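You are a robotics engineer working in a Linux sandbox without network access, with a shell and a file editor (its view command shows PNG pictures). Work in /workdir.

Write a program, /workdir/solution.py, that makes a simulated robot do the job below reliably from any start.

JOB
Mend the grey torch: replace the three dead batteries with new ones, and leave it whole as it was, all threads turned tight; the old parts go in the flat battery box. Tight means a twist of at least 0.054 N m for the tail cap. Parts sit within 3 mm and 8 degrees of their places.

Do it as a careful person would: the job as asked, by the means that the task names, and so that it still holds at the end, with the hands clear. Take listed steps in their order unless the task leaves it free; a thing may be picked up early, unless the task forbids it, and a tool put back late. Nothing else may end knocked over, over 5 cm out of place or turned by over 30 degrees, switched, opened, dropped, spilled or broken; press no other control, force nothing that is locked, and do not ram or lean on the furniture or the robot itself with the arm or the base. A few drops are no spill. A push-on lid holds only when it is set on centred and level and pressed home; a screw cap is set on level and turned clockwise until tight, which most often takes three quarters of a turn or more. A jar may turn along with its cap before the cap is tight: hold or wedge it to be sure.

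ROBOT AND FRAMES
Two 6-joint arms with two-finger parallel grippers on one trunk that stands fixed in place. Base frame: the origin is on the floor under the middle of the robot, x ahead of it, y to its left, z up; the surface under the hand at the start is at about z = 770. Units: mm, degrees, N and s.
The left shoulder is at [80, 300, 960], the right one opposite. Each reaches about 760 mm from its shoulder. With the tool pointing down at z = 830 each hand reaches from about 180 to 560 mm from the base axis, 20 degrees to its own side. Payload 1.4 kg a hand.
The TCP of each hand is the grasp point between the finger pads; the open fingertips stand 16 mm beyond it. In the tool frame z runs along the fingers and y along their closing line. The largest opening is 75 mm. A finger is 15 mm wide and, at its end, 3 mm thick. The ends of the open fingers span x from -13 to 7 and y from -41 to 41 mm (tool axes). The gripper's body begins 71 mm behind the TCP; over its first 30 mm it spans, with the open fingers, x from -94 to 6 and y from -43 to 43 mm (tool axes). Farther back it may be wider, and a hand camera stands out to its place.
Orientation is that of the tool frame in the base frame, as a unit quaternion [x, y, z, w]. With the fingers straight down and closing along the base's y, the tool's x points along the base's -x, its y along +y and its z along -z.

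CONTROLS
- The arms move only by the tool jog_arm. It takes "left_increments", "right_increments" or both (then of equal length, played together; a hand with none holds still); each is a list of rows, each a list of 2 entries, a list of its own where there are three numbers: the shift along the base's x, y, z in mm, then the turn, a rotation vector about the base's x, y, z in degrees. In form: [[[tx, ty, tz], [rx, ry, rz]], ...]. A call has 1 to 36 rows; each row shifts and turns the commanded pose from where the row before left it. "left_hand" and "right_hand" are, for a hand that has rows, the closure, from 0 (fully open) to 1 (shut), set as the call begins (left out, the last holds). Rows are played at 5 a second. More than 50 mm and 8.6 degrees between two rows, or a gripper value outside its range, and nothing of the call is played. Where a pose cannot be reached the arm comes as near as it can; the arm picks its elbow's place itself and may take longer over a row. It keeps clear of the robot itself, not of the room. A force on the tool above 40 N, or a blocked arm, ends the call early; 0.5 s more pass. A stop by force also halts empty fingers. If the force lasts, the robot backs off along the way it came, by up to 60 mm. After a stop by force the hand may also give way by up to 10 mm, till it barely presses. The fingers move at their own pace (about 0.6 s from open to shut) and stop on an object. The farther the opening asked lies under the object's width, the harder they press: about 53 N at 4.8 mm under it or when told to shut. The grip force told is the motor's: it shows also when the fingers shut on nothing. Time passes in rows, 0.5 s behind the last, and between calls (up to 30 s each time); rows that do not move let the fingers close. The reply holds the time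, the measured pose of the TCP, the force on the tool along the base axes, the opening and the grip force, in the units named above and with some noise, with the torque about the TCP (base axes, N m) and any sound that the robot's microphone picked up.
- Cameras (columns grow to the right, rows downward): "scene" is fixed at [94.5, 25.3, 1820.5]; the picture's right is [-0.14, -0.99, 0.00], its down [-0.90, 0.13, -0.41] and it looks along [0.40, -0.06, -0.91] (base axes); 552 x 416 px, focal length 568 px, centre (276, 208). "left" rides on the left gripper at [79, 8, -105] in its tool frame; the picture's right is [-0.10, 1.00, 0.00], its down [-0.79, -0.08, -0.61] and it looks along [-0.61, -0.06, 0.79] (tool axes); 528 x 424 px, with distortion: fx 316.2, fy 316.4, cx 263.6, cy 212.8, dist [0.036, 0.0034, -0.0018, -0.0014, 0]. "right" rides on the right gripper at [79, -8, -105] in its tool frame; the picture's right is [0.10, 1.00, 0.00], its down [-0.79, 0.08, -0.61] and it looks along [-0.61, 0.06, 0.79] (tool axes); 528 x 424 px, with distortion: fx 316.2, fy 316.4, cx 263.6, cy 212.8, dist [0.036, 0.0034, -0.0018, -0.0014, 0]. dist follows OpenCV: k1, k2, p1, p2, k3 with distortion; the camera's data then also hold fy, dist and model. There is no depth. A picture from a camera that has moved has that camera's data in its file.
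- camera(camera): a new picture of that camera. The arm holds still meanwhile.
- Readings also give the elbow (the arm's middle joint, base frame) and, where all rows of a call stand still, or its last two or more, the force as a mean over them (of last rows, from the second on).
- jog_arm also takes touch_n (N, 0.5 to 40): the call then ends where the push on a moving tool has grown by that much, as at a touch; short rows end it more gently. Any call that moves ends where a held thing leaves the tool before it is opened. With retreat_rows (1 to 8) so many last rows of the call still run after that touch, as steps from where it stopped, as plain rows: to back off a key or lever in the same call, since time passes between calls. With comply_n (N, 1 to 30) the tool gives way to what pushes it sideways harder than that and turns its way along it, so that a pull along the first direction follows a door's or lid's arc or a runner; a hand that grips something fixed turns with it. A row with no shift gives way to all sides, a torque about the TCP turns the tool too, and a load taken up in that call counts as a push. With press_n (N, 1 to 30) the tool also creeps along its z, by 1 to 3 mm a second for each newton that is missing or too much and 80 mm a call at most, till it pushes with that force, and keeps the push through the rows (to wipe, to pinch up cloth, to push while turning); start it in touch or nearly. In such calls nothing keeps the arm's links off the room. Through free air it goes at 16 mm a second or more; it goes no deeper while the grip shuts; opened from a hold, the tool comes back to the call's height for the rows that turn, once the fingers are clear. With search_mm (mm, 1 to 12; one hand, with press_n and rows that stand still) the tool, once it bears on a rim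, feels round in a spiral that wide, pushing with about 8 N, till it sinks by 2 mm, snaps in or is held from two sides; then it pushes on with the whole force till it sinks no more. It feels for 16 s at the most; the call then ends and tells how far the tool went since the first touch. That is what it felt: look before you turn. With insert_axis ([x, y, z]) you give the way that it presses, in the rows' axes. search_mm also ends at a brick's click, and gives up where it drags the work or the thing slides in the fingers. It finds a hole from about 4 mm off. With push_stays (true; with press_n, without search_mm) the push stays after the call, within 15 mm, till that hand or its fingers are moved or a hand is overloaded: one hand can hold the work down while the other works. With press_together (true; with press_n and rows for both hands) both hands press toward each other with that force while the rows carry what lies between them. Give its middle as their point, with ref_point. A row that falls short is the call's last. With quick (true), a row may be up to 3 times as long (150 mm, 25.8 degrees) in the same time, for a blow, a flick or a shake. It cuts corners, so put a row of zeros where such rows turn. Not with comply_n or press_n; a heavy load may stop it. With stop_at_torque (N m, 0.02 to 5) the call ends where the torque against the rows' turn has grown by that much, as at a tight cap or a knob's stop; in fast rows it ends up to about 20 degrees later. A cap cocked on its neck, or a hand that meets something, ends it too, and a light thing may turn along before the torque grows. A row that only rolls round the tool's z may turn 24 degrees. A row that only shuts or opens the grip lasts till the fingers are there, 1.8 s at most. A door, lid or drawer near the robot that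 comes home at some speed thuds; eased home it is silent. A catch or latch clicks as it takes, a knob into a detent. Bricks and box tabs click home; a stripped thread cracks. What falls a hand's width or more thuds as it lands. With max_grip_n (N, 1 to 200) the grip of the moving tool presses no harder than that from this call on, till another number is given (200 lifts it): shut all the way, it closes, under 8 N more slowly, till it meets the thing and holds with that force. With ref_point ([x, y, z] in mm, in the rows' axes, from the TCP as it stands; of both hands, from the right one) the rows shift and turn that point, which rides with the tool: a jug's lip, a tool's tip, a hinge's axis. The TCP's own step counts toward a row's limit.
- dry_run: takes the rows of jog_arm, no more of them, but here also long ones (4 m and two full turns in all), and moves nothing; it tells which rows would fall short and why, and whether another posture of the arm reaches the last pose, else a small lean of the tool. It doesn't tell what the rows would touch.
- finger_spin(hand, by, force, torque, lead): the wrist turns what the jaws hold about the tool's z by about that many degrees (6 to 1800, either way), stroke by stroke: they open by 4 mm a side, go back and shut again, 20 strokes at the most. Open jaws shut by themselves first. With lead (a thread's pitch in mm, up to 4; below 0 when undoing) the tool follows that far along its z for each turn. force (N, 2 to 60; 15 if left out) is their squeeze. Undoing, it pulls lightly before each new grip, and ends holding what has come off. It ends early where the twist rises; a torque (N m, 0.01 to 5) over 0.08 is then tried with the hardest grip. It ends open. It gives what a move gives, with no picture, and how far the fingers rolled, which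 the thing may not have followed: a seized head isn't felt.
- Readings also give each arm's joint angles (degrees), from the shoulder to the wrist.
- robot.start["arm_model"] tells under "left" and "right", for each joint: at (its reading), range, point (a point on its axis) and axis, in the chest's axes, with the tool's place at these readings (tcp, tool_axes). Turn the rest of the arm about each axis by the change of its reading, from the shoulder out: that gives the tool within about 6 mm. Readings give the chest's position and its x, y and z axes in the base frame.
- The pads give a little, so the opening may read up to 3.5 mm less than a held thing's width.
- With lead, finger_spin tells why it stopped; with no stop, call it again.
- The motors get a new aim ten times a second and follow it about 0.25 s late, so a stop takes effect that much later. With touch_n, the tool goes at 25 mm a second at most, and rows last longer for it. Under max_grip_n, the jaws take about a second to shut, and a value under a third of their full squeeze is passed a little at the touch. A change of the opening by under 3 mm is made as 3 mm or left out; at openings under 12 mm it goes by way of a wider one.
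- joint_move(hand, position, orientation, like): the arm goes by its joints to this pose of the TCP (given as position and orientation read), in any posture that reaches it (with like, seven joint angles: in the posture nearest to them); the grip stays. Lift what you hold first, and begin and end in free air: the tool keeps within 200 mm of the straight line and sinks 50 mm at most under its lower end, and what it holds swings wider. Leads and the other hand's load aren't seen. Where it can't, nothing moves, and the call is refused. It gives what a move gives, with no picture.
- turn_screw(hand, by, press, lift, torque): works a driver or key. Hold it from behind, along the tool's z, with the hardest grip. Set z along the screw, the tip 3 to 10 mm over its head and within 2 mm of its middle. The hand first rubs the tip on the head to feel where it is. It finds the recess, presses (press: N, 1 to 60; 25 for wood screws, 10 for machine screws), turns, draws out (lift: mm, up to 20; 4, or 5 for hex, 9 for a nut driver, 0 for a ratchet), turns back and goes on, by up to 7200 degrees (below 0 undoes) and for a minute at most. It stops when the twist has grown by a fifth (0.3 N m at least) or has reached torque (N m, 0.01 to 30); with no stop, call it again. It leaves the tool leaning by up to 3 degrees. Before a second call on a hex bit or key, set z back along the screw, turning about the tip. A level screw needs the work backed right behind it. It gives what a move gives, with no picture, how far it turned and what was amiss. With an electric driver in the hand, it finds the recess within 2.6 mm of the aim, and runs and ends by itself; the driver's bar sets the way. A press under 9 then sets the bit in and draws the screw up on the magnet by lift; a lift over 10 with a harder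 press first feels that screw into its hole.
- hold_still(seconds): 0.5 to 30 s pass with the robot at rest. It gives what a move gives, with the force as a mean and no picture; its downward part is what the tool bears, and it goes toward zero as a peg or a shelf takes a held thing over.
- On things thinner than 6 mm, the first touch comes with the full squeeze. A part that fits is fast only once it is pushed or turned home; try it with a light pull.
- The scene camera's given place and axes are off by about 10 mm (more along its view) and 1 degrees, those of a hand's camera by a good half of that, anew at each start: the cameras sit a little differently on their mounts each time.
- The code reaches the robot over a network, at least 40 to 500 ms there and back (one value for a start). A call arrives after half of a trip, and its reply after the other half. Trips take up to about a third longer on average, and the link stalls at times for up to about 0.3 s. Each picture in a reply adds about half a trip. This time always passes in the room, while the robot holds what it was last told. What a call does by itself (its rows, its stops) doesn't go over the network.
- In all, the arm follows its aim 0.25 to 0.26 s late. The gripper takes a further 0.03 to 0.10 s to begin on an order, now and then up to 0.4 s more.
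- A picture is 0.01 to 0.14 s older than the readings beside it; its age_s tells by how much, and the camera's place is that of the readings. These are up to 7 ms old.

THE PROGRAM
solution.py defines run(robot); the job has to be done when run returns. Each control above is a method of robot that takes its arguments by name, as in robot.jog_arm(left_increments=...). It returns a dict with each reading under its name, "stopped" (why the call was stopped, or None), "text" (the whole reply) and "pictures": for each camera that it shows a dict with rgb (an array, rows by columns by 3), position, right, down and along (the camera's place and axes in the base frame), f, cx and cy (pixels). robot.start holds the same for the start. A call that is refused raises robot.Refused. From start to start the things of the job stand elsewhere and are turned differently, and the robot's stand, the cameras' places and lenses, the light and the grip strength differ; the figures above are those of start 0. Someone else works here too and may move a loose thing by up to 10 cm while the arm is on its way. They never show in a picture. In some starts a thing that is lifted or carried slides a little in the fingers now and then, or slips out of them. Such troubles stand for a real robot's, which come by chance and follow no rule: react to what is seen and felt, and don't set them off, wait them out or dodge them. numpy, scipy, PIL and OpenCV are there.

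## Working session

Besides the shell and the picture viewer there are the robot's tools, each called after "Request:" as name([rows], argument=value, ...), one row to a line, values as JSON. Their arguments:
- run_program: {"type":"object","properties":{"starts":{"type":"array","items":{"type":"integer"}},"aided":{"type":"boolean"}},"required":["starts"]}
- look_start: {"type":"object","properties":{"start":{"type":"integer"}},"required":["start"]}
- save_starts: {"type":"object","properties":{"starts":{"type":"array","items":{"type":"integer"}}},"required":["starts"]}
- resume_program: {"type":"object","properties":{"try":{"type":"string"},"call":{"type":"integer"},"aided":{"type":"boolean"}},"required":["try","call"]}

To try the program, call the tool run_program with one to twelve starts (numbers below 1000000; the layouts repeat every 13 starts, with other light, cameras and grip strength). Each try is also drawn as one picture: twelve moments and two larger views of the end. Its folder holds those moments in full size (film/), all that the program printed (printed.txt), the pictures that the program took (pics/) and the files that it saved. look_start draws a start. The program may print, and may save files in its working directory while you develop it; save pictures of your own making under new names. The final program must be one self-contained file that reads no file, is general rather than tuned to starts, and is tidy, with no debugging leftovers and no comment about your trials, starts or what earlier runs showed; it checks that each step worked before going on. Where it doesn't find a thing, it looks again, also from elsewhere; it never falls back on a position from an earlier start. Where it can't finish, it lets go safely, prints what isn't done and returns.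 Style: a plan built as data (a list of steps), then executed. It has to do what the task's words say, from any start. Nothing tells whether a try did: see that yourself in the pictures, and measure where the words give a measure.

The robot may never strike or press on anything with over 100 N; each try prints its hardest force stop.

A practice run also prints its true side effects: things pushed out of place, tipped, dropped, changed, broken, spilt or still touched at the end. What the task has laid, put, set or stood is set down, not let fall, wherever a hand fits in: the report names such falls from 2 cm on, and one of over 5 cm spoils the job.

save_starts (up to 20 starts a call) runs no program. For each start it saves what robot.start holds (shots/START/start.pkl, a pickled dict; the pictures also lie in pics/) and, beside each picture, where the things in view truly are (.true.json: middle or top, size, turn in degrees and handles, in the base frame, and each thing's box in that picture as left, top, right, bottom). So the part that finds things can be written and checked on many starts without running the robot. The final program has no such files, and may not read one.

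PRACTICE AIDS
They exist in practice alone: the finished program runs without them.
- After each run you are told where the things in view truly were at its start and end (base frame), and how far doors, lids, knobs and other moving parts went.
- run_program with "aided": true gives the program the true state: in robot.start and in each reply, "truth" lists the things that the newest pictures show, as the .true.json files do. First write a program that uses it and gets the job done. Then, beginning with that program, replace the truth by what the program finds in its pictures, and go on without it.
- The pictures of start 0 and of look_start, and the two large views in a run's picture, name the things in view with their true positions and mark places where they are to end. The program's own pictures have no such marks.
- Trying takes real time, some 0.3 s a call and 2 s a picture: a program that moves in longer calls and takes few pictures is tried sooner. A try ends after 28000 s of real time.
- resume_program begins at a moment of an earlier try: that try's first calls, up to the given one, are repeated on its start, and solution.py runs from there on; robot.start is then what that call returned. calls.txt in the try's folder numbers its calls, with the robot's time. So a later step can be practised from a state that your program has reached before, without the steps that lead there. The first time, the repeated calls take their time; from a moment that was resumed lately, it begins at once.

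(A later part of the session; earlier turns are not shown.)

```bash
cd /workdir && cat src/30_view.py src/45_shapes.py src/50_room.py
```

```text
# ---------------------------------------------------------------- pictures

# Outline of one finger in the tool frame, at no opening, as its own camera sees it.
FINGER = np.array([[-38.8, 1.48, -21.3], [-18.4, 0.1, 1.4], [-5.7, 0.16, 15.9], [4.6, 0.16, 15.7],
                   [5.3, 2.67, 16.2], [5.5, 7.54, -11.8], [5.7, 20.63, -43.5]])


def camera_pose(picture):
    return frame(picture["position"], picture["along"], picture["right"])


def sample(image, pixels):
    """Interpolated values of an image at pixels [..., (column, row)]."""
    flat = np.asarray(pixels, np.float32).reshape(-1, 2)
    padded = np.resize(flat, (len(flat) // 1024 + 1, 1024, 2))
    values = cv2.remap(image, padded, None, cv2.INTER_LINEAR, borderMode=cv2.BORDER_REPLICATE)
    return values.reshape(-1, *image.shape[2:])[:len(flat)].reshape(
        pixels.shape[:-1] + image.shape[2:])


class View:
    """A picture of a hand camera, with the true place from which it was taken."""

    def __init__(self, picture, arm):
        self.rgb, self.side, self.width = picture["rgb"], arm.side, arm.width
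        self.focal = np.array([picture["f"], picture.get("fy", picture["f"])])
        self.centre = np.array([picture["cx"], picture["cy"]])
        self.lens = np.array(picture.get("dist", np.zeros(5)), float)
        self.q = arm.inverse(arm.base @ camera_pose(picture) @ inv(arm.read_mount))
        self.lash, self.ground = arm.lash, arm.ground
        self.hands = [(each.at, each.width) for each in (arm, arm.other)]
        self.loads = [(each.load.shape, each.load.at) for each in (arm, arm.other) if each.load]
        self.tone = np.log(cv2.GaussianBlur(self.rgb.astype(np.float32), (0, 0), 0.7) + 8)
        self.locate(arm)

    def locate(self, arm):
        self.tool = arm.forward(self.q + arm.error(self.q, self.lash))
        self.camera = self.tool @ arm.mount
        self.free = np.ones(self.rgb.shape[:2], np.uint8)     # 0 where the hand itself is seen
        finger = np.vstack([FINGER, [[6, 29, -62], [6, 29, -72], [-55, 2, -40]]])
        parts = [(finger + EY * self.width / 2) * [1, side, 1] for side in (-1, 1)]
        parts.append(np.array([[6, -70, -59], [6, 70, -59], [6, 70, -85], [6, -70, -85]]))
        for part in parts:
            cv2.fillPoly(self.free, [self.project(carry(self.tool, part)).round().astype(int)], 0)
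        self.free = cv2.erode(self.free, np.ones((5, 5)), borderValue=0)

    def project(self, points, camera=None):
        local = carry(inv(self.camera if camera is None else camera), points)
        flat = np.clip(local[..., :2] / np.maximum(local[..., 2:], 1), -3, 3)
        x, y = flat[..., 0], flat[..., 1]
        k1, k2, p1, p2, k3 = self.lens
        r2 = x * x + y * y
        gain = 1 + r2 * (k1 + r2 * (k2 + r2 * k3)) + 2 * (p1 * y + p2 * x)
        return np.stack([x * gain + p2 * r2, y * gain + p1 * r2], -1) * self.focal + self.centre

    def colour(self):
        """Lightness, redness and yellowness of each pixel, against the table top's."""
        return (self.tone - self.ground) @ np.float32([[1 / 3, 1, 0], [1 / 3, -1, 1], [1 / 3, 0, -1]])

    def values(self, image, points):
        """What an image of this view holds where points of the room lie; NaN if unseen."""
        pixels = self.project(points)
        values = sample(image, pixels)
        values[sample(self.free, pixels) == 0] = np.nan
        return values

    def flatten(self, pixels):
        """Pixels as points of the undistorted image plane."""
        flat = (np.asarray(pixels, float) - self.centre) / self.focal
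        return cv2.undistortPoints(flat.reshape(-1, 1, 2), np.eye(3), self.lens).reshape(flat.shape)

    def rays(self, pixels):
        return unit(np.insert(self.flatten(pixels), 2, 1, -1) @ self.camera[:3, :3].T)

    def on_level(self, pixels, height):
        rays, eye = self.rays(pixels), self.camera[:3, 3]
        return eye + rays * (height - eye[2]) / np.minimum(rays[..., 2:], -1e-3)


def consensus(values):
    """The median over the views that see a point; NaN where none does."""
    ranked = np.sort(values, 0)
    count = np.isfinite(ranked).sum(0, keepdims=True)
    return np.take_along_axis(ranked, np.r_[(count - 1) // 2, count // 2], 0).mean(0)


# ---------------------------------------------------------------- shapes in pictures

def in_hand(points, width):
    """Which points of the tool frame lie within the fingers or the gripper's body."""
    x, y, z = np.moveaxis(points, -1, 0)
    out = np.abs(y) - width / 2
    finger = ((z < TIP + 0.7) & (z > -71) & (x < 6.5) & (x > -75) & (x + 7 > 0.88 * (z - TIP))
              & (out > 0) & (out < np.maximum(6.3 - 0.175 * z, 3.5 - 0.41 * z)))
    return finger | ((np.abs(z + 85) < 22) & (np.abs(x + 44) < 50) & (np.abs(y) < 45))


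class Shape:
    """A thing made of rods along its z axis: (x, y, radius, lower end, upper end, paint).
    Rings (radius, height, paint) are marks on it, and fins are given by their azimuth."""

    def __init__(self, *rods, rings=(), fins=()):
        self.rods, self.rings, self.fins = rods, rings, fins
        self.radius = max(rod[2] for rod in rods)
        self.low, self.high = min(rod[3] for rod in rods), max(rod[4] for rod in rods)
        inset = min(0.7 * self.radius, (self.high - self.low) / 2)
        self.balls = grid([0], [0], np.linspace(self.low + inset, self.high - inset, 4),
                          [self.radius])

    def holds(self, points):
        inside = np.zeros(points.shape[:-1], bool)
        for x, y, radius, low, high, _ in self.rods:
            inside |= ((norm(points[..., :2] - (x, y)) < radius - 0.2)
                       & (points[..., 2] > low + 0.1) & (points[..., 2] < high - 0.1))
        for fin in self.fins:
            local = points @ turn(EZ * fin) - FIN[0] / 2 * EX
            inside |= (np.abs(local) < FIN / 2 - 0.05).all(-1)
        return inside

    def edges(self, eye):
        """Short pieces of the outline as seen from eye: points, outward ways and paint."""
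        def pieces(points, outward, paint):
            outward = np.broadcast_to(outward, points.shape)
            return [(p, o.mean(0), paint)
                    for p, o in zip(points.reshape(-1, 6, 3), outward.reshape(-1, 6, 3))]

        def along(low, high):
            return np.linspace(low + 0.5, high - 0.5, 6 * round((high - low) / 7))[:, None] * EZ

        result = []
        for x, y, radius, low, high, paint in self.rods:
            middle = np.array([x, y, 0])
            facing = azimuth(eye - middle)
            half = np.degrees(np.arccos(min(1, radius / norm((eye - middle)[:2]))))
            for way in heading(facing - half), heading(facing + half):
                result += pieces(middle + radius * way + along(low, high), way, paint)
            ways = heading(facing + (np.linspace(-60, 60, 18) if radius < 6 else np.r_[0:360:5]))
            for end, way in (low, -EZ), (high, EZ):
                result += pieces(middle + radius * ways + end * EZ, way, paint)
        for radius, height, paint in self.rings:
            ways = heading(np.r_[0:360:5 if radius > 6 else 10])
            result += pieces(radius * ways + height * EZ, ways, paint)
        for fin, side in itertools.product(self.fins, (-1, 1)):
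            way = side * heading(fin + 90)
            result += pieces(FIN[0] * heading(fin) + FIN[1] / 2 * way + along(-22, 22), way, None)
        return result


class Outline:
    """A shape's visible edges in one view, and how the picture looks across each of them."""

    def __init__(self, shape, where, view, reach):
        eye = carry(inv(where), view.camera[:3, 3])
        points, outward, paints = map(np.array, zip(*shape.edges(eye)))
        ends = points[:, [0, 2, 5], None]
        sight = ends + unit(eye - ends) * np.r_[0.6:25:0.6, 25:100:2][:, None]
        hidden = shape.holds(sight)
        for tool, width in view.hands:
            hidden |= in_hand(carry(inv(tool) @ where, sight), width)
        for other, place in view.loads:
            hidden |= other.holds(carry(inv(place) @ where, sight)) & (other is not shape)
        pixels = view.project(carry(where, points))
        seen = ~hidden.any((1, 2)) & (sample(view.free, pixels) > 0).all(1)
        self.view, self.points, pixels = view, carry(where, points[seen]), pixels[seen]
        normals = unit(pixels[:, -1] - pixels[:, 0])[:, ::-1] * [1, -1]
        beyond = view.project(carry(where, points[seen, 2] + outward[seen])) - pixels[:, 2]
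        self.normals = normals * np.where((beyond * normals).sum(1) < 0, -1, 1)[:, None]
        steps = np.arange(-4 * reach - 4, 4 * reach + 5) / 4
        across = pixels[:, :, None] + steps[:, None] * self.normals[:, None, None]
        colours = sample(np.exp(view.tone - view.ground), across).mean(1)
        level = gaussian_filter1d(colours.mean(2), 20)[:, 4:-4, None]
        drop = (colours[:, :-8] - colours[:, 8:]) / level
        contrast = norm(drop) / 0.2 + (paints[seen] == "olive")[:, None] * np.clip(
            drop @ [-25, 25, 0], 0, 1)
        for paint, weights in PAINTS.items():
            contrast = np.where((paints[seen] == paint)[:, None], np.maximum(drop @ weights, 0),
                                contrast)
        ridge = -gaussian_filter1d(drop.sum(2), 2, order=1) * 20
        self.scores = np.log1p(np.where((paints[seen] == "line")[:, None], np.maximum(ridge, 0),
                                        contrast))

    def slopes(self, about):
        """By how many pixels each piece moves for a step along and about the axes of a pose."""
        middles = self.points.mean(1)
        nudges = np.array([about @ moved(np.eye(4), step) @ inv(about) for step in np.eye(6) / 10])
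        shifts = self.view.project(carry(nudges, middles)) - self.view.project(middles)
        return 10 * (shifts * self.normals).sum(2)


def fit_shape(shape, guess, spread, views, about=None):
    """The pose near guess at which the shape's outline suits the views best.

    spread tells how far off the guess may be, along and about the axes of a pose. Returns
    the pose and by how much the edges there stand out."""
    def rate(steps):
        columns = np.float32(4 * (steps @ slopes + reach))
        rows = np.broadcast_to(np.arange(len(table), dtype=np.float32), columns.shape).copy()
        edges = cv2.remap(table, columns, rows, cv2.INTER_LINEAR).sum(1)
        return edges - 0.5 * norm(steps + total) ** 2

    spread, random = np.array(spread, float), np.random.default_rng(0)
    about = pose(guess[:3, 3]) if about is None else about
    where, total = guess, np.zeros(6)
    for reach, count, blurs in (48, 15000, (2.5, 1.6, 1)), (16, 0, (1.5, 1, 0.6, 0.3)):
        outlines = [Outline(shape, where, view, reach) for view in views]
        scores = np.vstack([outline.scores for outline in outlines])
        if len(scores) < 6:
            return guess, 0.0
        scores -= scores.mean(1, keepdims=True)
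        slopes = np.hstack([outline.slopes(about) for outline in outlines]) * spread[:, None]
        steps = np.vstack([np.zeros((100, 6)), random.normal(size=(count, 6))])
        for blur in blurs:
            table = np.float32(gaussian_filter1d(scores, 4 * blur))
            scatter = inv(slopes @ slopes.T / len(table) / (0.5 * blur) ** 2 + 5 / blur * np.eye(6))
            for _ in range(3):
                best = steps[np.argsort(-rate(steps))[:100]]
                tries = random.multivariate_normal(np.zeros(6), scatter, (20, 100)) + best
                steps = np.vstack([best, *tries])
        step = steps[np.argsort(-rate(steps))[:1 if count else 20]].mean(0)
        strength = rate(step[None])[0] / len(table)
        change = about @ moved(np.eye(4), step * spread) @ inv(about)
        where, about, total = change @ where, change @ about, total + step
    return where, strength


def plus_end(cell, view):
    """Above 0 if the ring that is printed near a cell's plus end lies up the pose's z axis."""
    facing = azimuth(carry(inv(cell), view.camera[:3, 3]))
    heights = np.outer([1, -1], np.arange(8, 15.5, 0.5))[..., None] + [-2.5, 0, 2.5]
    skin = 5.2 * heading(facing + np.arange(-36, 37, 6)) + heights[..., None, None] * EZ
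    green = sample(view.tone[..., 1], view.project(carry(cell, skin)))
    steps = green[:, :, 1:2] - green[:, :, ::2]
    ring = np.percentile([steps.min(2), -steps.max(2)], 20, axis=-1).max((0, 2))
    print("  ring", ring)  #D
    return ring[0] - ring[1]


PAINTS = {"red": [6.0, -3, -3], "white": [0.0, 2, 6], "on wood": [-4.5, 0, 8]}
FIN = np.array([11.5, 1.0, 49])
SLOTS = (0, 120, 240)
SEAT = 6.6
CARRIER_END = 26.2
MOUTH = 38.0                               # from the middle of the torch to its open end
SPIGOT = np.array([12.5, 0, -3.8])          # a point on the lip of the cap's threaded ring
BARREL = [(0, 0, 16, -54, -21, "olive"), (0, 0, 14.1, -21, MOUTH, "olive")]
GROOVES = [(15.3, -20.5, "line"), (14.1, -14, "line"), (14.1, 17, "line"), (14.1, 27.2, "line")]
BODY_SHAPE = Shape(*BARREL, rings=GROOVES + [(12.4, MOUTH, None)])
TORCH_SHAPE = Shape(BARREL[0], (0, 0, 14.1, -21, 52.5, "olive"),
                    rings=GROOVES + [(14.1, 37.3, "line"), (10.5, 52.5, None), (2.8, 52.5, "white")])
CAP_SHAPE = Shape((0, 0, 14.1, 0, 14.5, "olive"), (0, 0, SPIGOT[0], SPIGOT[2], 0, None),
                  rings=[(10.5, 14.5, None), (2.8, 14.5, "white")])
DEAD_SHAPE = Shape((0, 0, 5.2, -22, 21.3, "red"))
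FRESH_SHAPE = Shape((0, 0, 5.2, -22, 21.3, "white"), rings=[(5.1, 21.3, None)])
RACKED_SHAPE = Shape((0, 0, 5.2, -6, 21.3, None), rings=FRESH_SHAPE.rings)
FILLED_HOLE = Shape((0, 0, 5.2, -6, 21.3, "on wood"))


def carrier_shape(paints):
    discs = [(0, 0, 12, -CARRIER_END, -24.2, None), (0, 0, 12, 24.2, CARRIER_END, None)]
    cells = [(*SEAT * heading(slot)[:2], 5.2, -21.5, 21.5, paint)
             for slot, paint in zip(SLOTS, paints) if paint]
    return Shape(*discs, *cells, fins=[slot + 60 for slot in SLOTS])


# ---------------------------------------------------------------- the room

MAP_STEP = 4.0
MAP = grid(np.arange(140, 800, MAP_STEP), np.arange(-560, 560, MAP_STEP), [0]).reshape(165, -1, 3)
STAND = np.array([150.0, 68, 22])
BOX = np.array([95.0, 75, 42])
CLUTTER_HEIGHT = 44
CARD = np.array([435.0, 100, 320])                          # with the prop behind it
CARD_LEAN = 27


def colour_map(views, height):
    """Lightness, redness and yellowness over the map, for what lies at a height."""
    seen = [view.values(view.colour(), MAP + height * EZ) for view in views]
    return np.moveaxis(consensus(seen), -1, 0)


def opened(mask, size):
    return cv2.morphologyEx(mask.astype(np.uint8), cv2.MORPH_OPEN, np.ones((size, size))) > 0


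def wooden(light, red, yellow):
    return (light > 0.3) & (red > 0) & (red + yellow > 0.17) & (yellow < 0.6)


def reddish(light, red, yellow):
    return (red > 0.2) & (yellow < 0.25)


def bright_red(light, red, yellow):
    return red > 0.45


def white(light, red, yellow):
    return (light > 0.5) & (np.abs(red) < 0.2) & (yellow < 0.08)


def olive(light, red, yellow):
    return (np.abs(cv2.GaussianBlur(red, (0, 0), 2) + 0.11) < 0.07) & (light < 1)


def power_symbol(light, red, yellow):
    """A small light mark with nothing as light all around it."""
    spots = []
    for radius in 6, 9, 13:
        ring = cv2.circle(np.zeros((2 * radius + 1,) * 2, np.uint8), (radius, radius), radius, 1)
        blurred = cv2.GaussianBlur(light, (0, 0), radius / 4)
        spots.append(blurred - cv2.dilate(blurred, ring))
    return np.clip(cv2.dilate(np.max(spots, 0) * (np.abs(red) < 0.25), np.ones((13, 13))) * 3, 0, 1)


def sightings(views, likeness, size, height, allowed=True, count=1):
    """The places at a height where an oblong patch of a certain look stands out most, as
    poses with x along the patch, each with how well it matches (about 0 to 1)."""
    images = [np.float32(likeness(*cv2.split(view.colour()))) for view in views]
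    seen = [view.values(image, MAP + height * EZ) for view, image in zip(views, images)]
    seen = np.nansum(seen, 0) / np.maximum(np.isfinite(seen).sum(0), min(len(views), 2.5))
    half = int(size[0] * 0.6 / MAP_STEP) + 4
    offsets = grid(*[np.arange(-half, half + 1) * MAP_STEP] * 2, [0]).reshape(2 * half + 1, -1, 3)
    yaws, matches = np.arange(0, 180, 180 if size[0] == size[1] else 4), []
    for yaw in yaws:
        out = (np.abs(offsets @ turn(yaw * EZ))[..., :2] - np.divide(size[:2], 2)).max(-1)
        rim, around = (out < 0) & (out > -14), (out > 1) & (out < 13)
        matches.append(cv2.filter2D(seen, -1, rim / rim.sum() - around / around.sum()))
    match, yaws, found = np.max(matches, 0) * allowed, yaws[np.argmax(matches, 0)], []
    for _ in range(count):
        best = np.unravel_index(match.argmax(), match.shape)
        found.append((pose(MAP[best] + height * EZ, turn(yaws[best] * EZ)), match[best]))
        match[norm(MAP - MAP[best]) < 20] = 0
    return found


def box_distance(where, size, points):
    out = np.abs(carry(inv(where), points)) - np.divide(size, 2)
    return norm(np.maximum(out, 0)) + np.minimum(out.max(-1), 0)


class Room:
    """The table, and what stands on it besides the torch's parts and the cells."""

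    def __init__(self, views):
        self.top = TABLE_Z - 2.5
        light, red, yellow = colour_map(views, self.top)
        bare = (light < 0.55) & (np.abs(red) < 0.17) & (np.abs(yellow) < 0.2)
        rows = opened(bare[:, 125:190].mean(1, keepdims=True) > 0.55, 13)
        self.edge = MAP[rows.argmax(), 0, 0]
        self.find_card((light > 0.85) & (np.abs(red) < 0.17) & (yellow < 0.08))
        self.stand = self.box = None
        self.find_stand(views)
        self.find_box(views)
        clutter = opened(~bare, 3) & (MAP[..., 0] > self.edge + 10)
        if self.stand is not None:
            clutter &= box_distance(self.stand, STAND, MAP + self.stand[2, 3] * EZ) > np.where(red > -0.17, 55, 0)
        self.clutter = MAP_STEP * cv2.distanceTransform(np.uint8(~clutter), cv2.DIST_L2, 5)

    def find_card(self, paper):
        paper = opened(paper & (MAP[..., 0] > self.edge + 150), 3)
        foot = MAP[paper.argmax(0), np.arange(paper.shape[1])][paper.any(0)]

        def on_line(choice):
            point, yaw = choice
            return np.abs((foot - point) @ heading(yaw)) < 6

        line = max(itertools.product(foot[::4], range(-30, 31)), key=lambda c: on_line(c).sum())
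        foot = foot[on_line(line)]
        foot = max((foot[np.abs(foot[:, 1] - y - 212) <= 212] for y in foot[:, 1]), key=len)
        corner = frame(foot[0] + self.top * EZ, EZ, foot[0] - foot[-1]) @ spin(-CARD_LEAN * EX)
        self.card = corner @ pose(CARD * [-0.49, 0.45, 0.47])

    def find_stand(self, views):
        [(where, match)] = sightings(views, wooden, STAND, self.top + STAND[2])
        print("stand", where[:3, 3], match)  #D
        self.stand = where if match > 0.5 else self.stand
        return match > 0.5

    def find_box(self, views):
        [(where, match)] = sightings(views, reddish, BOX, self.top + BOX[2])
        print("box", where[:3, 3], match)  #D
        self.box = where if match > 0.45 else self.box
        return match > 0.45

    def distance(self, points):
        """How far points are from everything but the table top."""
        beside = sample(self.clutter, ((points - MAP[0, 0]) / MAP_STEP)[..., 1::-1])
        above = points[..., 2] - self.top - CLUTTER_HEIGHT
        gaps = [np.where(beside > 0, np.hypot(beside, np.maximum(above, 0)), above),
                box_distance(self.card, CARD, points),
                box_distance(pose([0, 0, 850]), [270, 900, 130], points)]
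        gaps += [box_distance(back(where, size[2] / 2), size, points)
                 for where, size in ((self.stand, STAND), (self.box, BOX)) if where is not None]
        return np.min(gaps, 0)

    def before_card(self, points):
        spots = points * [1, 1, 0] + self.top * EZ
        across, behind, _ = np.moveaxis(carry(inv(self.card), spots), -1, 0)
        return (np.abs(across) > CARD[0] / 2) | (behind < -CARD[1] / 2)

    def leeway(self, points):
        """How much bare table there is around the spots under some points."""
        spots = points * [1, 1, 0] + (self.top + 5) * EZ
        return np.minimum(self.distance(spots), spots[..., 0] - self.edge)

    def peril(self, points):
        """A cost for holding something high up, or not over bare table."""
        return (np.maximum(60 - self.leeway(points), 0) / 50 + (points[..., 2] - self.top) / 100
                + np.maximum(self.edge + 90 - points[..., 0], 0) / 50)
```

```bash
cd /workdir && cat src/55_things.py src/60_robot.py src/62_motion.py
```

```text
# ---------------------------------------------------------------- the things of the job

class Thing:
    """A loose part. Its z axis points to the torch's tail, or to a cell's plus end.

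    likeness tells how to spot it. It is always set down so that the arm taker can lift it
    again with the grasp usual."""

    def __init__(self, name, shape, likeness, taker, usual):
        self.name, self.shape, self.likeness = name, shape, likeness
        self.taker, self.usual = taker, usual
        self.place = None                  # its pose, while it rests
        self.holder = self.grasp = None    # the arm that holds it, and how
        self.grip = None                   # its pose in that arm's tool,
        self.sighted = None                # and the same as the other hand last saw it
        self.phases = [0]                  # turns about its axis that it may have made unseen
        self.spills = False                # whether its z axis must never point down

    @property
    def at(self):
        return self.place if self.holder is None else self.holder.at @ self.sighted

    def seen_at(self, where):
        self.place = where
        if self.holder is not None:
            self.sighted = inv(self.holder.at) @ where

    def squared(self):
        """Its grip, centred and squared as the fingers make it."""
        axis = self.grip[:3, 2]
        axis = axis * (EY if abs(axis[1]) > 0.7 else 1 - EY)
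        return frame(self.grip[:3, 3] * (1 - EY), axis, self.grip[:3, 0])

    def pass_to(self, arm):
        """Note that an arm, or none, holds it from now on."""
        self.place = self.at
        if self.holder is not None:
            self.holder.load = None
        self.holder = arm
        if arm is not None:
            arm.load, self.grip = self, inv(arm.at) @ self.place
            self.grip = self.sighted = self.squared()


class Grasp:
    """A way to hold a round thing, at any turn about its axis.

    The point of the axis at the height along lies depth beyond the TCP. At a pitch of 0 the
    axis points along the tool's x, and at 90 to the wrist; pitches holds the ranges allowed."""

    def __init__(self, along, depth, pitches, opening, width, force, within=0.8):
        self.along, self.depth, self.pitches = along, depth, np.array(pitches, float)
        self.opening, self.width, self.force, self.within = opening, width, force, within

    def pitch(self, share):
        index, rest = np.divmod(np.minimum(share, 0.999) * len(self.pitches), 1)
        low, high = self.pitches[np.int_(index)].T
        return low + rest * (high - low)

    def grip(self, share):
        """The thing's pose in the tool; share (0 to 1) picks one of the pitches."""
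        return back(frame([-0.4, 0, self.depth], heading(0, -self.pitch(share)), EY), self.along)


class EndGrasp(Grasp):
    """A grasp with a finger on each end."""

    def grip(self, share):
        return frame([-1.5, 0, self.depth], heading(self.pitch(share)), EZ)


def twirl(degrees):
    return spin(np.multiply.outer(degrees, EZ))


def placed(x, y, z, bearing, elevation):
    """A round thing's pose, given by its place and the heading of its axis."""
    place = np.stack(np.broadcast_arrays(x, y, z), -1)
    return frame(place, heading(bearing, elevation), heading(bearing + 90))


def aim(where, grip, swivel):
    """The tool's pose for a grip on a round thing. The swivel about the thing's axis is
    counted from where the fingers point down or, at an upright thing, ahead."""
    around = frame(where[..., :3, 3], where[..., :3, 2],
                   np.where(np.abs(where[..., 2:3, 2]) > 0.95, EX, -EZ))
    return around @ twirl(swivel - azimuth(grip[..., 2, :3] + 0.2 * grip[..., 0, :3])) @ inv(grip)


def facing(grip):
    """The same grip on a round thing, but with its x axis toward the wrist."""
    return frame(grip[..., :3, 3], grip[..., :3, 2], -EZ)


def raised(a, height):
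    return pose(np.multiply.outer(height, EZ)) @ a


END_OVER_END = spin(180 * EX)
BY_TAIL = Grasp(43, 0, [(40, 95)], 56, 27.5, 45, within=1)
BY_BARREL = Grasp(6, 6, [(0, 0)], 50, 27.5, 50, within=1)
BY_CAP = Grasp(3.5, TIP, [(90, 90)], 46, 27.5, 30)
BY_ENDS = EndGrasp(0, 7, [(90, 90), (-90, -90)], 72, 52.8, 45)
BY_WAIST = Grasp(7, 9, [(180, 180)], 42, 20.5, 35, within=1)
BY_TOP = Grasp(8, 13.5, [(25, 37), (143, 155)], 28, 9.4, 30)
BY_MIDDLE = Grasp(0, 14, [(0, 0), (180, 180)], 24, 9.2, 35)
ASLANT = Grasp(0, 13.5, [(15, 30)], 24, 9.4, 30)
FROM_SLOT = Grasp(0, 15, [(0, 0), (180, 180)], 15, 8.6, 200)


# ---------------------------------------------------------------- the robot as a whole

HOME = np.array([-4.0, 3, 108, 69, 90, -4])
# Joint angles, the same for either arm, from which the camera sees the middle of the table.
SURVEY = [[55, 5, 80, 75, 105, -5], [0, 10, 110, 55, 45, -95], [5, -20, 85, 65, 80, -60],
          [50, 15, 100, 40, 115, -95], [45, 0, 145, -25, 105, -105], [50, -5, 130, 10, 125, 15],
          [55, 15, 100, 35, 125, 45], [50, 5, 105, 35, 115, 70], [60, 10, 90, 60, 130, 35],
          [55, 15, 90, 60, 125, 70], [40, 25, 70, 75, 100, 75], [0, 15, 75, 80, 50, 50],
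          [5, 5, 135, -20, 45, 70], [0, 20, 80, 75, 55, 15]]
GAZE = frame([79, 0, -105], heading(180, 65), EX)           # a line of sight past the fingers
UNFIT = 100
FOUND = 0.3                                                # edges this strong show a thing


def shortfall(value, least, ample):
    """A cost that is nil for an ample value, and makes one under the least unfit."""
    lack = np.maximum(ample - value, 0) / (ample - least)
    return np.where(lack > 1, UNFIT + lack, 3 * lack ** 2)


def no_cost(*_):
    return 0


class Body:
    """Both arms, and the link to the robot."""

    def __init__(self, robot):
        self.robot = robot
        self.arms = [Arm(self.call, robot.start, side) for side in ("left", "right")]
        self.left, self.right = self.arms
        self.left.other, self.right.other = self.right, self.left
        self.survey, self.room, self.things = [], None, []

    def call(self, name, **options):
        reply = getattr(self.robot, name)(**options)
        if "left_position" in reply:
            for arm in self.arms:
                arm.read(reply)
        return reply

    def calibrate(self):
        """Find how the cameras sit on the hands and by how much the joints read wrong."""
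        self.survey = []
        for arm in self.arms:
            arm.go(arm.forward(HOME))
            arm.go(frame([400, 320 * arm.sign, 1060], heading(0, -12), -EZ))
            views = []
            for width in (25, 75):
                arm.jaws(width)
                views.append(arm.look())
            arm.mount, misfit = fit_mount(arm, views)
            print(arm.side, "mount", gap(arm.mount, arm.read_mount), misfit)  #D
            arm.follow(arm.swing(HOME), 0)
            for q in SURVEY:
                arm.follow(arm.swing(q), 4)
                self.survey.append(arm.look())
            arm.follow(arm.swing(HOME))
        misfit = fit_offsets(self.arms, self.survey)
        print("offsets", self.left.offset, self.right.offset, misfit)  #D

    def map_room(self):
        patch = grid(range(330, 460, 6), range(-20, 200, 6), [TABLE_Z])
        for arm in self.arms:
            views = [view for view in self.survey if view.side == arm.side]
            tones = consensus([view.values(view.tone, patch) for view in views])
            tones = tones[np.argsort(tones.sum(1))]
            arm.ground = np.median(tones[len(tones) // 6:len(tones) * 2 // 3], 0)
            for view in views:
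                view.ground = arm.ground
        self.room = Room(self.survey)

    # -- keeping clear

    def clearance(self, postures, width=None, touched=None):
        """The room left around arms in the given postures, many at once. With touched, a list
        of things that are worked on, the fingers may meet those, the table and each other."""
        balls = [arm.balls(q, arm.width if width is None or arm.load else width, arm.load)
                 for arm, q in postures.items()]
        resting = [place_balls(thing.at, thing.shape.balls) for thing in self.things
                   if thing.holder is None and thing not in (touched or [])]
        gaps = []
        for (body, tips), q in zip(balls, postures.values()):
            for part in (body, tips) if np.ndim(q) > 1 else ():
                gaps.append((self.room.distance(part[..., :3]) - part[..., 3]).min(-1))
                gaps += [ball_gap(part, np.vstack(resting))] if resting else []
                if part is body or touched is None:
                    gaps.append((part[..., 2] - part[..., 3]).min(-1) - self.room.top)
        if len(balls) == 2:
            pairs = list(itertools.product(*balls))
            gaps += [ball_gap(*pair) for pair in (pairs if touched is None else pairs[:3])]
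        return np.min(gaps, 0)

    def choose(self, ranges, lay_out, width, touched, what):
        """The values within ranges that suit best.

        lay_out(*values) gives, for many values at once, a cost and a list of moments, each
        a dict of tool poses by arm. All moments have to be in reach and clear."""
        def rate(values):
            cost, moments = lay_out(*values.T)
            moments = [{arm: arm.inverse(tool) for arm, tool in each.items()} for each in moments]
            margin = np.min([arm.margin(q) for each in moments for arm, q in each.items()], 0)
            way = sum(norm(q - arm.q) for arm, q in moments[0].items())
            cost = cost + shortfall(margin, 3, 14) + way / 300
            total = np.full(len(values), np.inf)
            for batch in np.array_split(np.argsort(cost), len(values) // 100):
                if cost[batch[0]] < np.sort(total)[9]:
                    room = np.min([self.clearance({arm: q[batch] for arm, q in each.items()},
                                                  width, touched) for each in moments], 0)
                    total[batch] = cost[batch] + shortfall(room, 1, 16)
            return total

        low, high = np.array(ranges, float).T
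        random = np.random.default_rng(0)
        values = random.uniform(low, high, (min(200 * 3 ** len(ranges), 12000), len(ranges)))
        for scatter in (0.08, 0.05, 0.025, 0.012, 0):
            total = rate(values)
            best = values[np.argsort(total)[:10]]
            nearby = best + scatter * (high - low) * random.normal(size=(40,) + best.shape)
            values = np.clip(np.vstack([best, *nearby]), low, high)
        print("  choose", what, best[0], round(total.min(), 2))  #D
        globals()["WHY"] = lambda v=best[0]: explain(self, lay_out, v, width, touched)  #D
        if total.min() >= UNFIT:
            WHY()  #D
            raise OutOfReach(f"there is no room or reach to {what}")
        return best[0]

    def travel(self, arm, goal):
        """Go to a pose through free air, by way of other postures where need be."""
        def route(*stops):
            stops = [start, *stops, end]
            return np.array([q for a, b in zip(stops, stops[1:]) for q in [a] + arm.swing(b, a)])

        def mouth_up(path):
            tools = arm.forward(path)
            axes = (tools @ arm.load.grip)[:, :3, 2]
            lifts = np.maximum(angle(axes, EZ) - 86, 0)[:, None] * unit(np.cross(axes, EZ))
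            return arm.inverse(pose(tools[:, :3, 3], turn(lifts) @ tools[:, :3, :3]))

        def slack(path):
            path = np.linspace(path[:-1], path[1:], 3, axis=1).reshape(-1, 6)
            room = self.clearance({arm: path, arm.other: arm.other.true_q})
            way = np.r_[0, np.cumsum(norm(np.diff(path, axis=0)))]
            needed = np.minimum(room[0] + 0.7 * way, room[-1] + 0.7 * (way[-1] - way))
            return min((room + 2 - np.minimum(needed, 22)).min(), arm.margin(path).min() + 3)

        start, end = arm.true_q, arm.solve(goal)
        random = np.random.default_rng(0)
        escapes = [[arm.inverse(moved(back(tool, away), rise * EZ))
                    for away, rise in grid([0, 40], [0, 40, 90])] for tool in (arm.at, goal)]
        paths = [route()] + [route(*stops) for stops in itertools.product(*escapes)]
        for _ in range(300):
            middle = random.dirichlet([1, 1, 1]) @ [start, end, HOME] + random.normal(0, 14, 6)
            paths.append(route(random.choice(escapes[0]), middle, random.choice(escapes[1])))
        paths.sort(key=len)
        if arm.load is not None and arm.load.spills:
            paths = map(mouth_up, paths)
        path = next((path for path in paths if slack(path) > 0), None)
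        if path is None:
            raise Trouble(f"the {arm.side} hand finds no free way")
        arm.follow(path[1:], 3)

    def make_way(self, arm, *goals):
        """Take an arm out of the way of the other one, which is to take the given poses."""
        def gaps(q):
            mine = np.concatenate(arm.balls(q, arm.width, arm.load), -2)
            return ball_gap(mine, np.concatenate(busy, -2).reshape(-1, 4))

        busy = arm.other.balls(arm.other.inverse(np.array(goals)), 50, arm.other.load)
        if gaps(arm.true_q) > 45:
            return
        if arm.load is None:
            return self.travel(arm, arm.forward(HOME))

        def aside(x, y, z, yaw):
            return pose(np.stack([x, y, z], -1), turn(np.multiply.outer(yaw, EZ)) @ arm.at[:3, :3])

        def lay_out(*values):
            tool = aside(*values)
            return (shortfall(gaps(arm.inverse(tool)), 45, 60) + self.room.peril(tool[:, :3, 3])
                    + norm(tool[:, :3, 3] - arm.at[:3, 3]) / 200), [{arm: tool}]

        self.travel(arm, aside(*self.choose([(200, 480), (-350, 350), (850, 980), (-60, 60)],
                                            lay_out, None, None, "make way")))

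    def tilt_together(self, about, degrees):
        """Turn both hands as one, so that the z axis of the pose about rises, and back again."""
        left, right = self.arms
        middle, start, relative = pose(about[:3, 3]), right.at, inv(right.at) @ left.at
        for share in 0.33, 0.67, 1, 0.67, 0.33, 0:
            tilt = spin(share * degrees * unit(np.cross(about[:3, 2], EZ)))
            goal = middle @ tilt @ inv(middle) @ start
            path = right.line([goal], 4)
            left.play(left.leading(left.solve(right.forward(path) @ relative)), 2,
                      right.leading(path))
            print("  tilt", TAP.n, gap(inv(right.at) @ left.at, relative))  #D
            left.settle(right.at @ relative, 2.5)

    def press(self, force, point, rows=3):
        """Have the left hand push on what the right one holds, and that one push back."""
        left, right = (np.linspace(arm.command, arm.q + arm.bias
                                   + arm.strain(arm.true_q, arm.sign * force, point), rows + 1)[1:]
                       for arm in self.arms)
        self.left.play(left, 2, right)

    def relax(self):
        self.press(np.zeros(3), np.zeros(3), 1)
```

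```bash
cd /workdir && cat src/64_handling.py
```

```text
    # -- finding things

    def look_at(self, arm, target, way, distance):
        """A picture of a place, taken as nearly along a given way as may be."""
        def eye(across, along, roll, far):
            gaze = np.stack([across, along, -np.ones_like(roll)], -1)
            return back(frame(target, gaze, heading(roll)), far) @ inv(GAZE)

        def lay_out(*values):
            tool = eye(*values)
            height = carry(tool, TIP * EZ)[:, 2] - self.room.top
            return (angle((tool @ GAZE)[:, :3, 2], way) / 8 + np.abs(values[3] - distance) / 50
                    + shortfall(height, distance - 170, distance - 165)), [{arm: tool}]

        goal = eye(*self.choose([(-1, 1.5), (-1.2, 1.2), (-150, 150), (distance, distance + 90)],
                                lay_out, None, None, "look"))
        self.make_way(arm.other, goal, back(goal, -80))
        self.travel(arm, goal)
        return arm.look()

    def scan(self, arm, target, distance=310):
        """Pictures of a part of the table from three sides."""
        if arm.load is None and arm.width < 70:
            arm.jaws(75)
        target = np.r_[target[:2], self.room.top]
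        outward = azimuth(target - arm.pivots[0])
        return [self.look_at(arm, target, heading(outward + side, -68), distance)
                for side in (-85, 0, 85)]

    def fit_resting(self, thing, guess, views, spread=4.0):
        upright = abs(guess[2, 2]) > 0.7
        phase = 25 if thing.shape.fins else 0
        about = frame(guess[:3, 3], EZ, guess[:3, 0 if upright else 2])
        turns = [0.3, 0.3, phase] if upright else [phase, 1, spread]
        return fit_shape(thing.shape, guess, [spread, spread, 1.5] + turns, views, about)

    def spot(self, thing, views):
        """Search pictures for a resting thing, and note its place if it is there."""
        allowed = (MAP[..., 0] > self.room.edge) & self.room.before_card(MAP)
        for each in self.things:
            if each is not thing and each.holder is None:
                allowed &= norm((MAP - each.at[:3, 3])[..., :2]) > 9
        shape, top, guesses = thing.shape, self.room.top, []
        length = shape.high - shape.low
        if shape in (TORCH_SHAPE, CAP_SHAPE):
            guesses = [(back(where, shape.high), match) for where, match
                       in sightings(views, power_symbol, (9, 9), top + length, allowed, 3)]
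        for where, match in sightings(views, thing.likeness, (length, 2 * shape.radius),
                                      top + shape.radius, allowed, 2):
            guesses += [(back(frame(where[:3, 3], way * where[:3, 0], EZ),
                              (shape.low + shape.high) / 2), match) for way in (1, -1)]
        fits = [self.fit_resting(thing, guess, views) for guess, match in guesses if match > 0.2]
        print("  spot", thing.name, [round(float(m), 2) for _, m in guesses], [(w[:3, 3].round(), round(float(s), 2)) for w, s in fits])  #D
        axis = EZ if thing.at is None else thing.at[:3, 2]
        where, strength = max(fits, key=lambda fit: fit[1] + 0.1 * fit[0][:3, 2] @ axis,
                              default=(None, 0))
        if strength > FOUND:
            thing.seen_at(where)
        return strength > FOUND

    def find(self, thing, arm):
        """Look for a resting thing where it was last, and then all over the table."""
        places = [] if thing.at is None else [thing.at[:2, 3]]
        for place in places + [(380, 200), (400, 20)]:
            if self.spot(thing, self.scan(arm, place)):
                return
        raise Lost(thing)

    def fit_held(self, thing, guess, views):
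        lengthwise = np.abs(thing.grip[:3, 2])
        own = views[0].side == thing.holder.side
        shifts = np.hypot([2, 1, 1.5] if own else 2.5, 3.5 * lengthwise * (1 - EY))
        turns = [1, 3, 1] * (1 - lengthwise) + 10 * lengthwise * bool(thing.shape.fins)
        return fit_shape(thing.shape, guess, np.r_[shifts, turns], views, back(thing.holder.at, -8))

    def measure(self, thing, view, needed=True):
        """Correct a thing's pose from a picture in which it should be about where expected."""
        if thing.holder is None:
            fit, guess, least = self.fit_resting, thing.at, FOUND
        else:
            fit, guess, least = self.fit_held, thing.holder.at @ thing.squared(), FOUND / 2
        where, strength = max((fit(thing, guess @ twirl(phase), [view]) for phase in thing.phases),
                              key=lambda each: each[1])
        print("  measure", TAP.n, view.side[0], thing.name, gap(where, thing.at).round(1), round(float(strength), 2))  #D
        if strength > least:
            thing.seen_at(where)
            if thing.holder is None or thing.holder.side == view.side:
                thing.grip, thing.phases = thing.sighted, [0]
        elif needed:
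            raise Lost(thing)
        return strength > least

    def measure_both(self, *points):
        """Find how a point of the left hand's load stands to one of the right hand's load.
        Each camera counts for little along its own line of sight."""
        def places():
            return np.array([carry(arm.load.at, point) for arm, point in zip(self.arms, points)])

        spans, weights = [np.subtract(*places())], [np.eye(3) / 4 ** 2]
        for view in self.right.look(), self.left.look():
            if all([self.measure(arm.load, view, needed=False) for arm in self.arms]):
                rays = unit(places() - view.camera[:3, 3])
                spans.append(np.subtract(*places()))
                weights.append(inv(0.6 ** 2 * np.eye(3) + 3 ** 2 * rays.T @ rays))
        span = inv(sum(weights)) @ sum(map(np.dot, weights, spans))
        work = self.right.load
        print("  both", *[(s @ work.at[:3, :3]).round(1) for s in spans + [span]])  #D
        work.seen_at(moved(work.at, np.subtract(*places()) - span))

    # -- taking and leaving things

    def close_in(self, arm, thing, goal, within, distances=(55, 30, 0)):
        """Bring the open fingers around a thing by sight; goal() is the pose for that.
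        Returns the last picture."""
        self.travel(arm, back(goal(), distances[0]))
        self.measure(thing, arm.look())
        for here, there in zip(distances, distances[1:]):
            arm.settle(back(goal(), here), 6 if there else 4)
            arm.go(back(goal(), there), 3, pace=10)
            view = arm.look()
            self.measure(thing, view)
        arm.settle(goal(), within)
        return view

    def grip(self, arm, thing, grasp):
        if abs(arm.jaws(0, grasp.force) - grasp.width) > 3:
            print("  grip", arm.width)  #D
            arm.jaws(grasp.opening)
            arm.go(back(arm.at, 40))
            raise Trouble(f"the {arm.side} hand got no proper hold of the {thing.name}")
        print("  grip", TAP.n, thing.name, arm.width)  #D
        thing.grasp = grasp

    def tips_above_table(self, tool, width):
        tips = grid([-6, 5], [-width / 2 - 3, width / 2 + 3], [TIP])
        return shortfall(carry(tool, tips)[..., 2].min(-1) - self.room.top, 0, 2)

    def pick(self, arm, thing, grasp, cost=no_cost):
        """Lift a resting thing. cost(where, tool) tells which grips are to be preferred."""
        def lay_out(swivel, share):
            tool = aim(thing.at, grasp.grip(share), swivel)
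            return (cost(thing.at, tool) + angle((tool + tool @ GAZE)[:, :3, 2], -EZ) / 40
                    + self.tips_above_table(tool, grasp.opening),
                    [{arm: each} for each in (tool, back(tool, 55), raised(tool, 40))])

        swivel, share = self.choose([(-180, 180), (0, 1)], lay_out, grasp.opening, [thing],
                                    f"pick up the {thing.name}")

        def goal():
            return aim(thing.at, grasp.grip(share), swivel)

        self.make_way(arm.other, goal(), back(goal(), 70))
        arm.jaws(grasp.opening)
        self.close_in(arm, thing, goal, grasp.within)
        self.grip(arm, thing, grasp)
        thing.pass_to(arm)
        arm.go(raised(arm.at, 40), pace=6)

    def put_down(self, arm, cost=no_cost):
        """Set an arm's load, if any, on bare table. cost(where) tells which spots are best."""
        def lay_out(x, y, rise, bearing, swivel, share):
            where = placed(x, y, height, bearing, 90 * upright)
            tool = aim(raised(where, np.maximum(rise, 0)), thing.grip, swivel)
            later = aim(where, thing.usual.grip(share), swivel * upright)
            return (cost(where) + self.crowding(thing, where) + 5 * np.abs(tool[:, 2, 1])
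                    + self.tips_above_table(raised(tool, 2), arm.width + 12) + np.maximum(rise, 0),
                    [{arm: each} for each in (tool, back(tool, 55), raised(tool, 40))]
                    + [{thing.taker: later}, {thing.taker: back(later, 55)}])

        thing = arm.load
        if thing is None:
            return
        upright = thing.usual in (BY_TAIL, BY_CAP)
        height = self.room.top + (-thing.shape.low if upright else thing.shape.radius)
        x, y, rise, bearing, swivel, _ = self.choose(
            [(self.room.edge, 520), (-220, 420), (-20, 10), (-180, 180),
             (-180, 180) if upright else (-12, 12), (0, 1)],
            lay_out, thing.usual.opening, [thing], f"set down the {thing.name}")
        where = placed(x, y, height + max(rise, 0), bearing, 90 * upright)
        self.set_down(arm, aim(where, thing.grip, swivel))

    def crowding(self, thing, where):
        """A cost for leaving a thing near others, or where it may roll off the table."""
        balls = place_balls(where, thing.shape.balls)
        gaps = [(self.room.leeway(balls[..., :3]) - balls[..., 3]).min(-1)]
        gaps += [ball_gap(balls, place_balls(each.at, each.shape.balls)) - 8
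                 for each in self.things if each is not thing and each.holder is None]
        brink = np.maximum(self.room.edge + 110 - where[:, 0, 3], 0) / 60
        return shortfall(np.min(gaps, 0), 8, 40) + brink + np.abs(where[:, 1, 2])

    def set_down(self, arm, goal):
        """Lower the load to the tool pose goal. The fingers first fence it in till it is still."""
        thing = arm.load
        self.make_way(arm.other, goal, back(goal, 70))
        self.travel(arm, raised(goal, 35))
        where = goal @ thing.grip
        self.check_grip(arm)
        goal = where @ inv(thing.grip)
        arm.go(raised(goal, 5), 1.5, pace=8)
        arm.settle(raised(goal, 0.5), 0.8, tries=5)
        thing.pass_to(None)
        width = arm.width
        arm.jaws(width + 5)
        arm.play([], 6)
        arm.jaws(min(width + 16, 75))
        arm.go(back(arm.at, 50), pace=8)
        self.measure(thing, arm.look())

    def check_grip(self, arm):
        """Look how the load lies in the fingers."""
        self.measure(arm.load, arm.look(), needed=False)

    def meet(self, thing, poses, what, cost=no_cost, slope=(-70, 70), tilts=(0,)):
        """Take a held thing to where the other hand can work on it, also after some tilts.

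        poses(where, swivel, share) lists the poses that this hand has to take if the thing is
        at where. swivel and share are free to choose; the best ones are returned."""
        def holding(x, y, z, bearing, elevation, swivel, tilt=0):
            return aim(placed(x, y, z, bearing, elevation + tilt), thing.grip, swivel)

        def lay_out(*values):
            tools = [holding(*values[:6], tilt) for tilt in tilts]
            moments = [{arm: tool, arm.other: other} for tool in tools
                       for other in poses(tool @ thing.grip, *values[6:])]
            (tool, other), where = moments[0].values(), tools[0] @ thing.grip
            return (self.room.peril(where[:, :3, 3]) + cost(where, other),
                    moments + [{arm: tool, arm.other: back(other, 55)}, {arm: back(tool, 45)}])

        arm = thing.holder
        values = self.choose(
            [(max(self.room.edge, 220), 440), (-120, 140), (850, 1000), (-180, 180), slope,
             (-100, 100), (-180, 180), (0, 1)], lay_out, 45, [each.load for each in self.arms], what)
        tool = holding(*values[:6])
        self.make_way(arm.other, tool)
        self.travel(arm, tool)
        arm.settle(tool, 2)
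        self.check_grip(arm)
        return values[6:]

    def hand_over(self, thing, grasp, cost=no_cost):
        def poses(where, swivel, share):
            return [aim(where, grasp.grip(share), swivel)]

        giver, taker = thing.holder, thing.holder.other
        choice = self.meet(thing, poses, f"hand over the {thing.name}", cost)
        taker.jaws(grasp.opening)
        self.close_in(taker, thing, lambda: poses(thing.at, *choice)[0], grasp.within)
        self.grip(taker, thing, grasp)
        thing.pass_to(taker)
        self.relax()
        giver.jaws(min(giver.width + 20, 75))
        giver.go(back(giver.at, 45), pace=10)

    def hold(self, arm, thing, grasp, cost=no_cost):
        """See to it that an arm has a thing in a certain grasp."""
        if arm.load is thing and thing.grasp is grasp:
            return
        self.put_down(arm)
        if thing.holder is None:
            self.pick(arm, thing, grasp, cost)
        else:
            self.hand_over(thing, grasp, cost)
```

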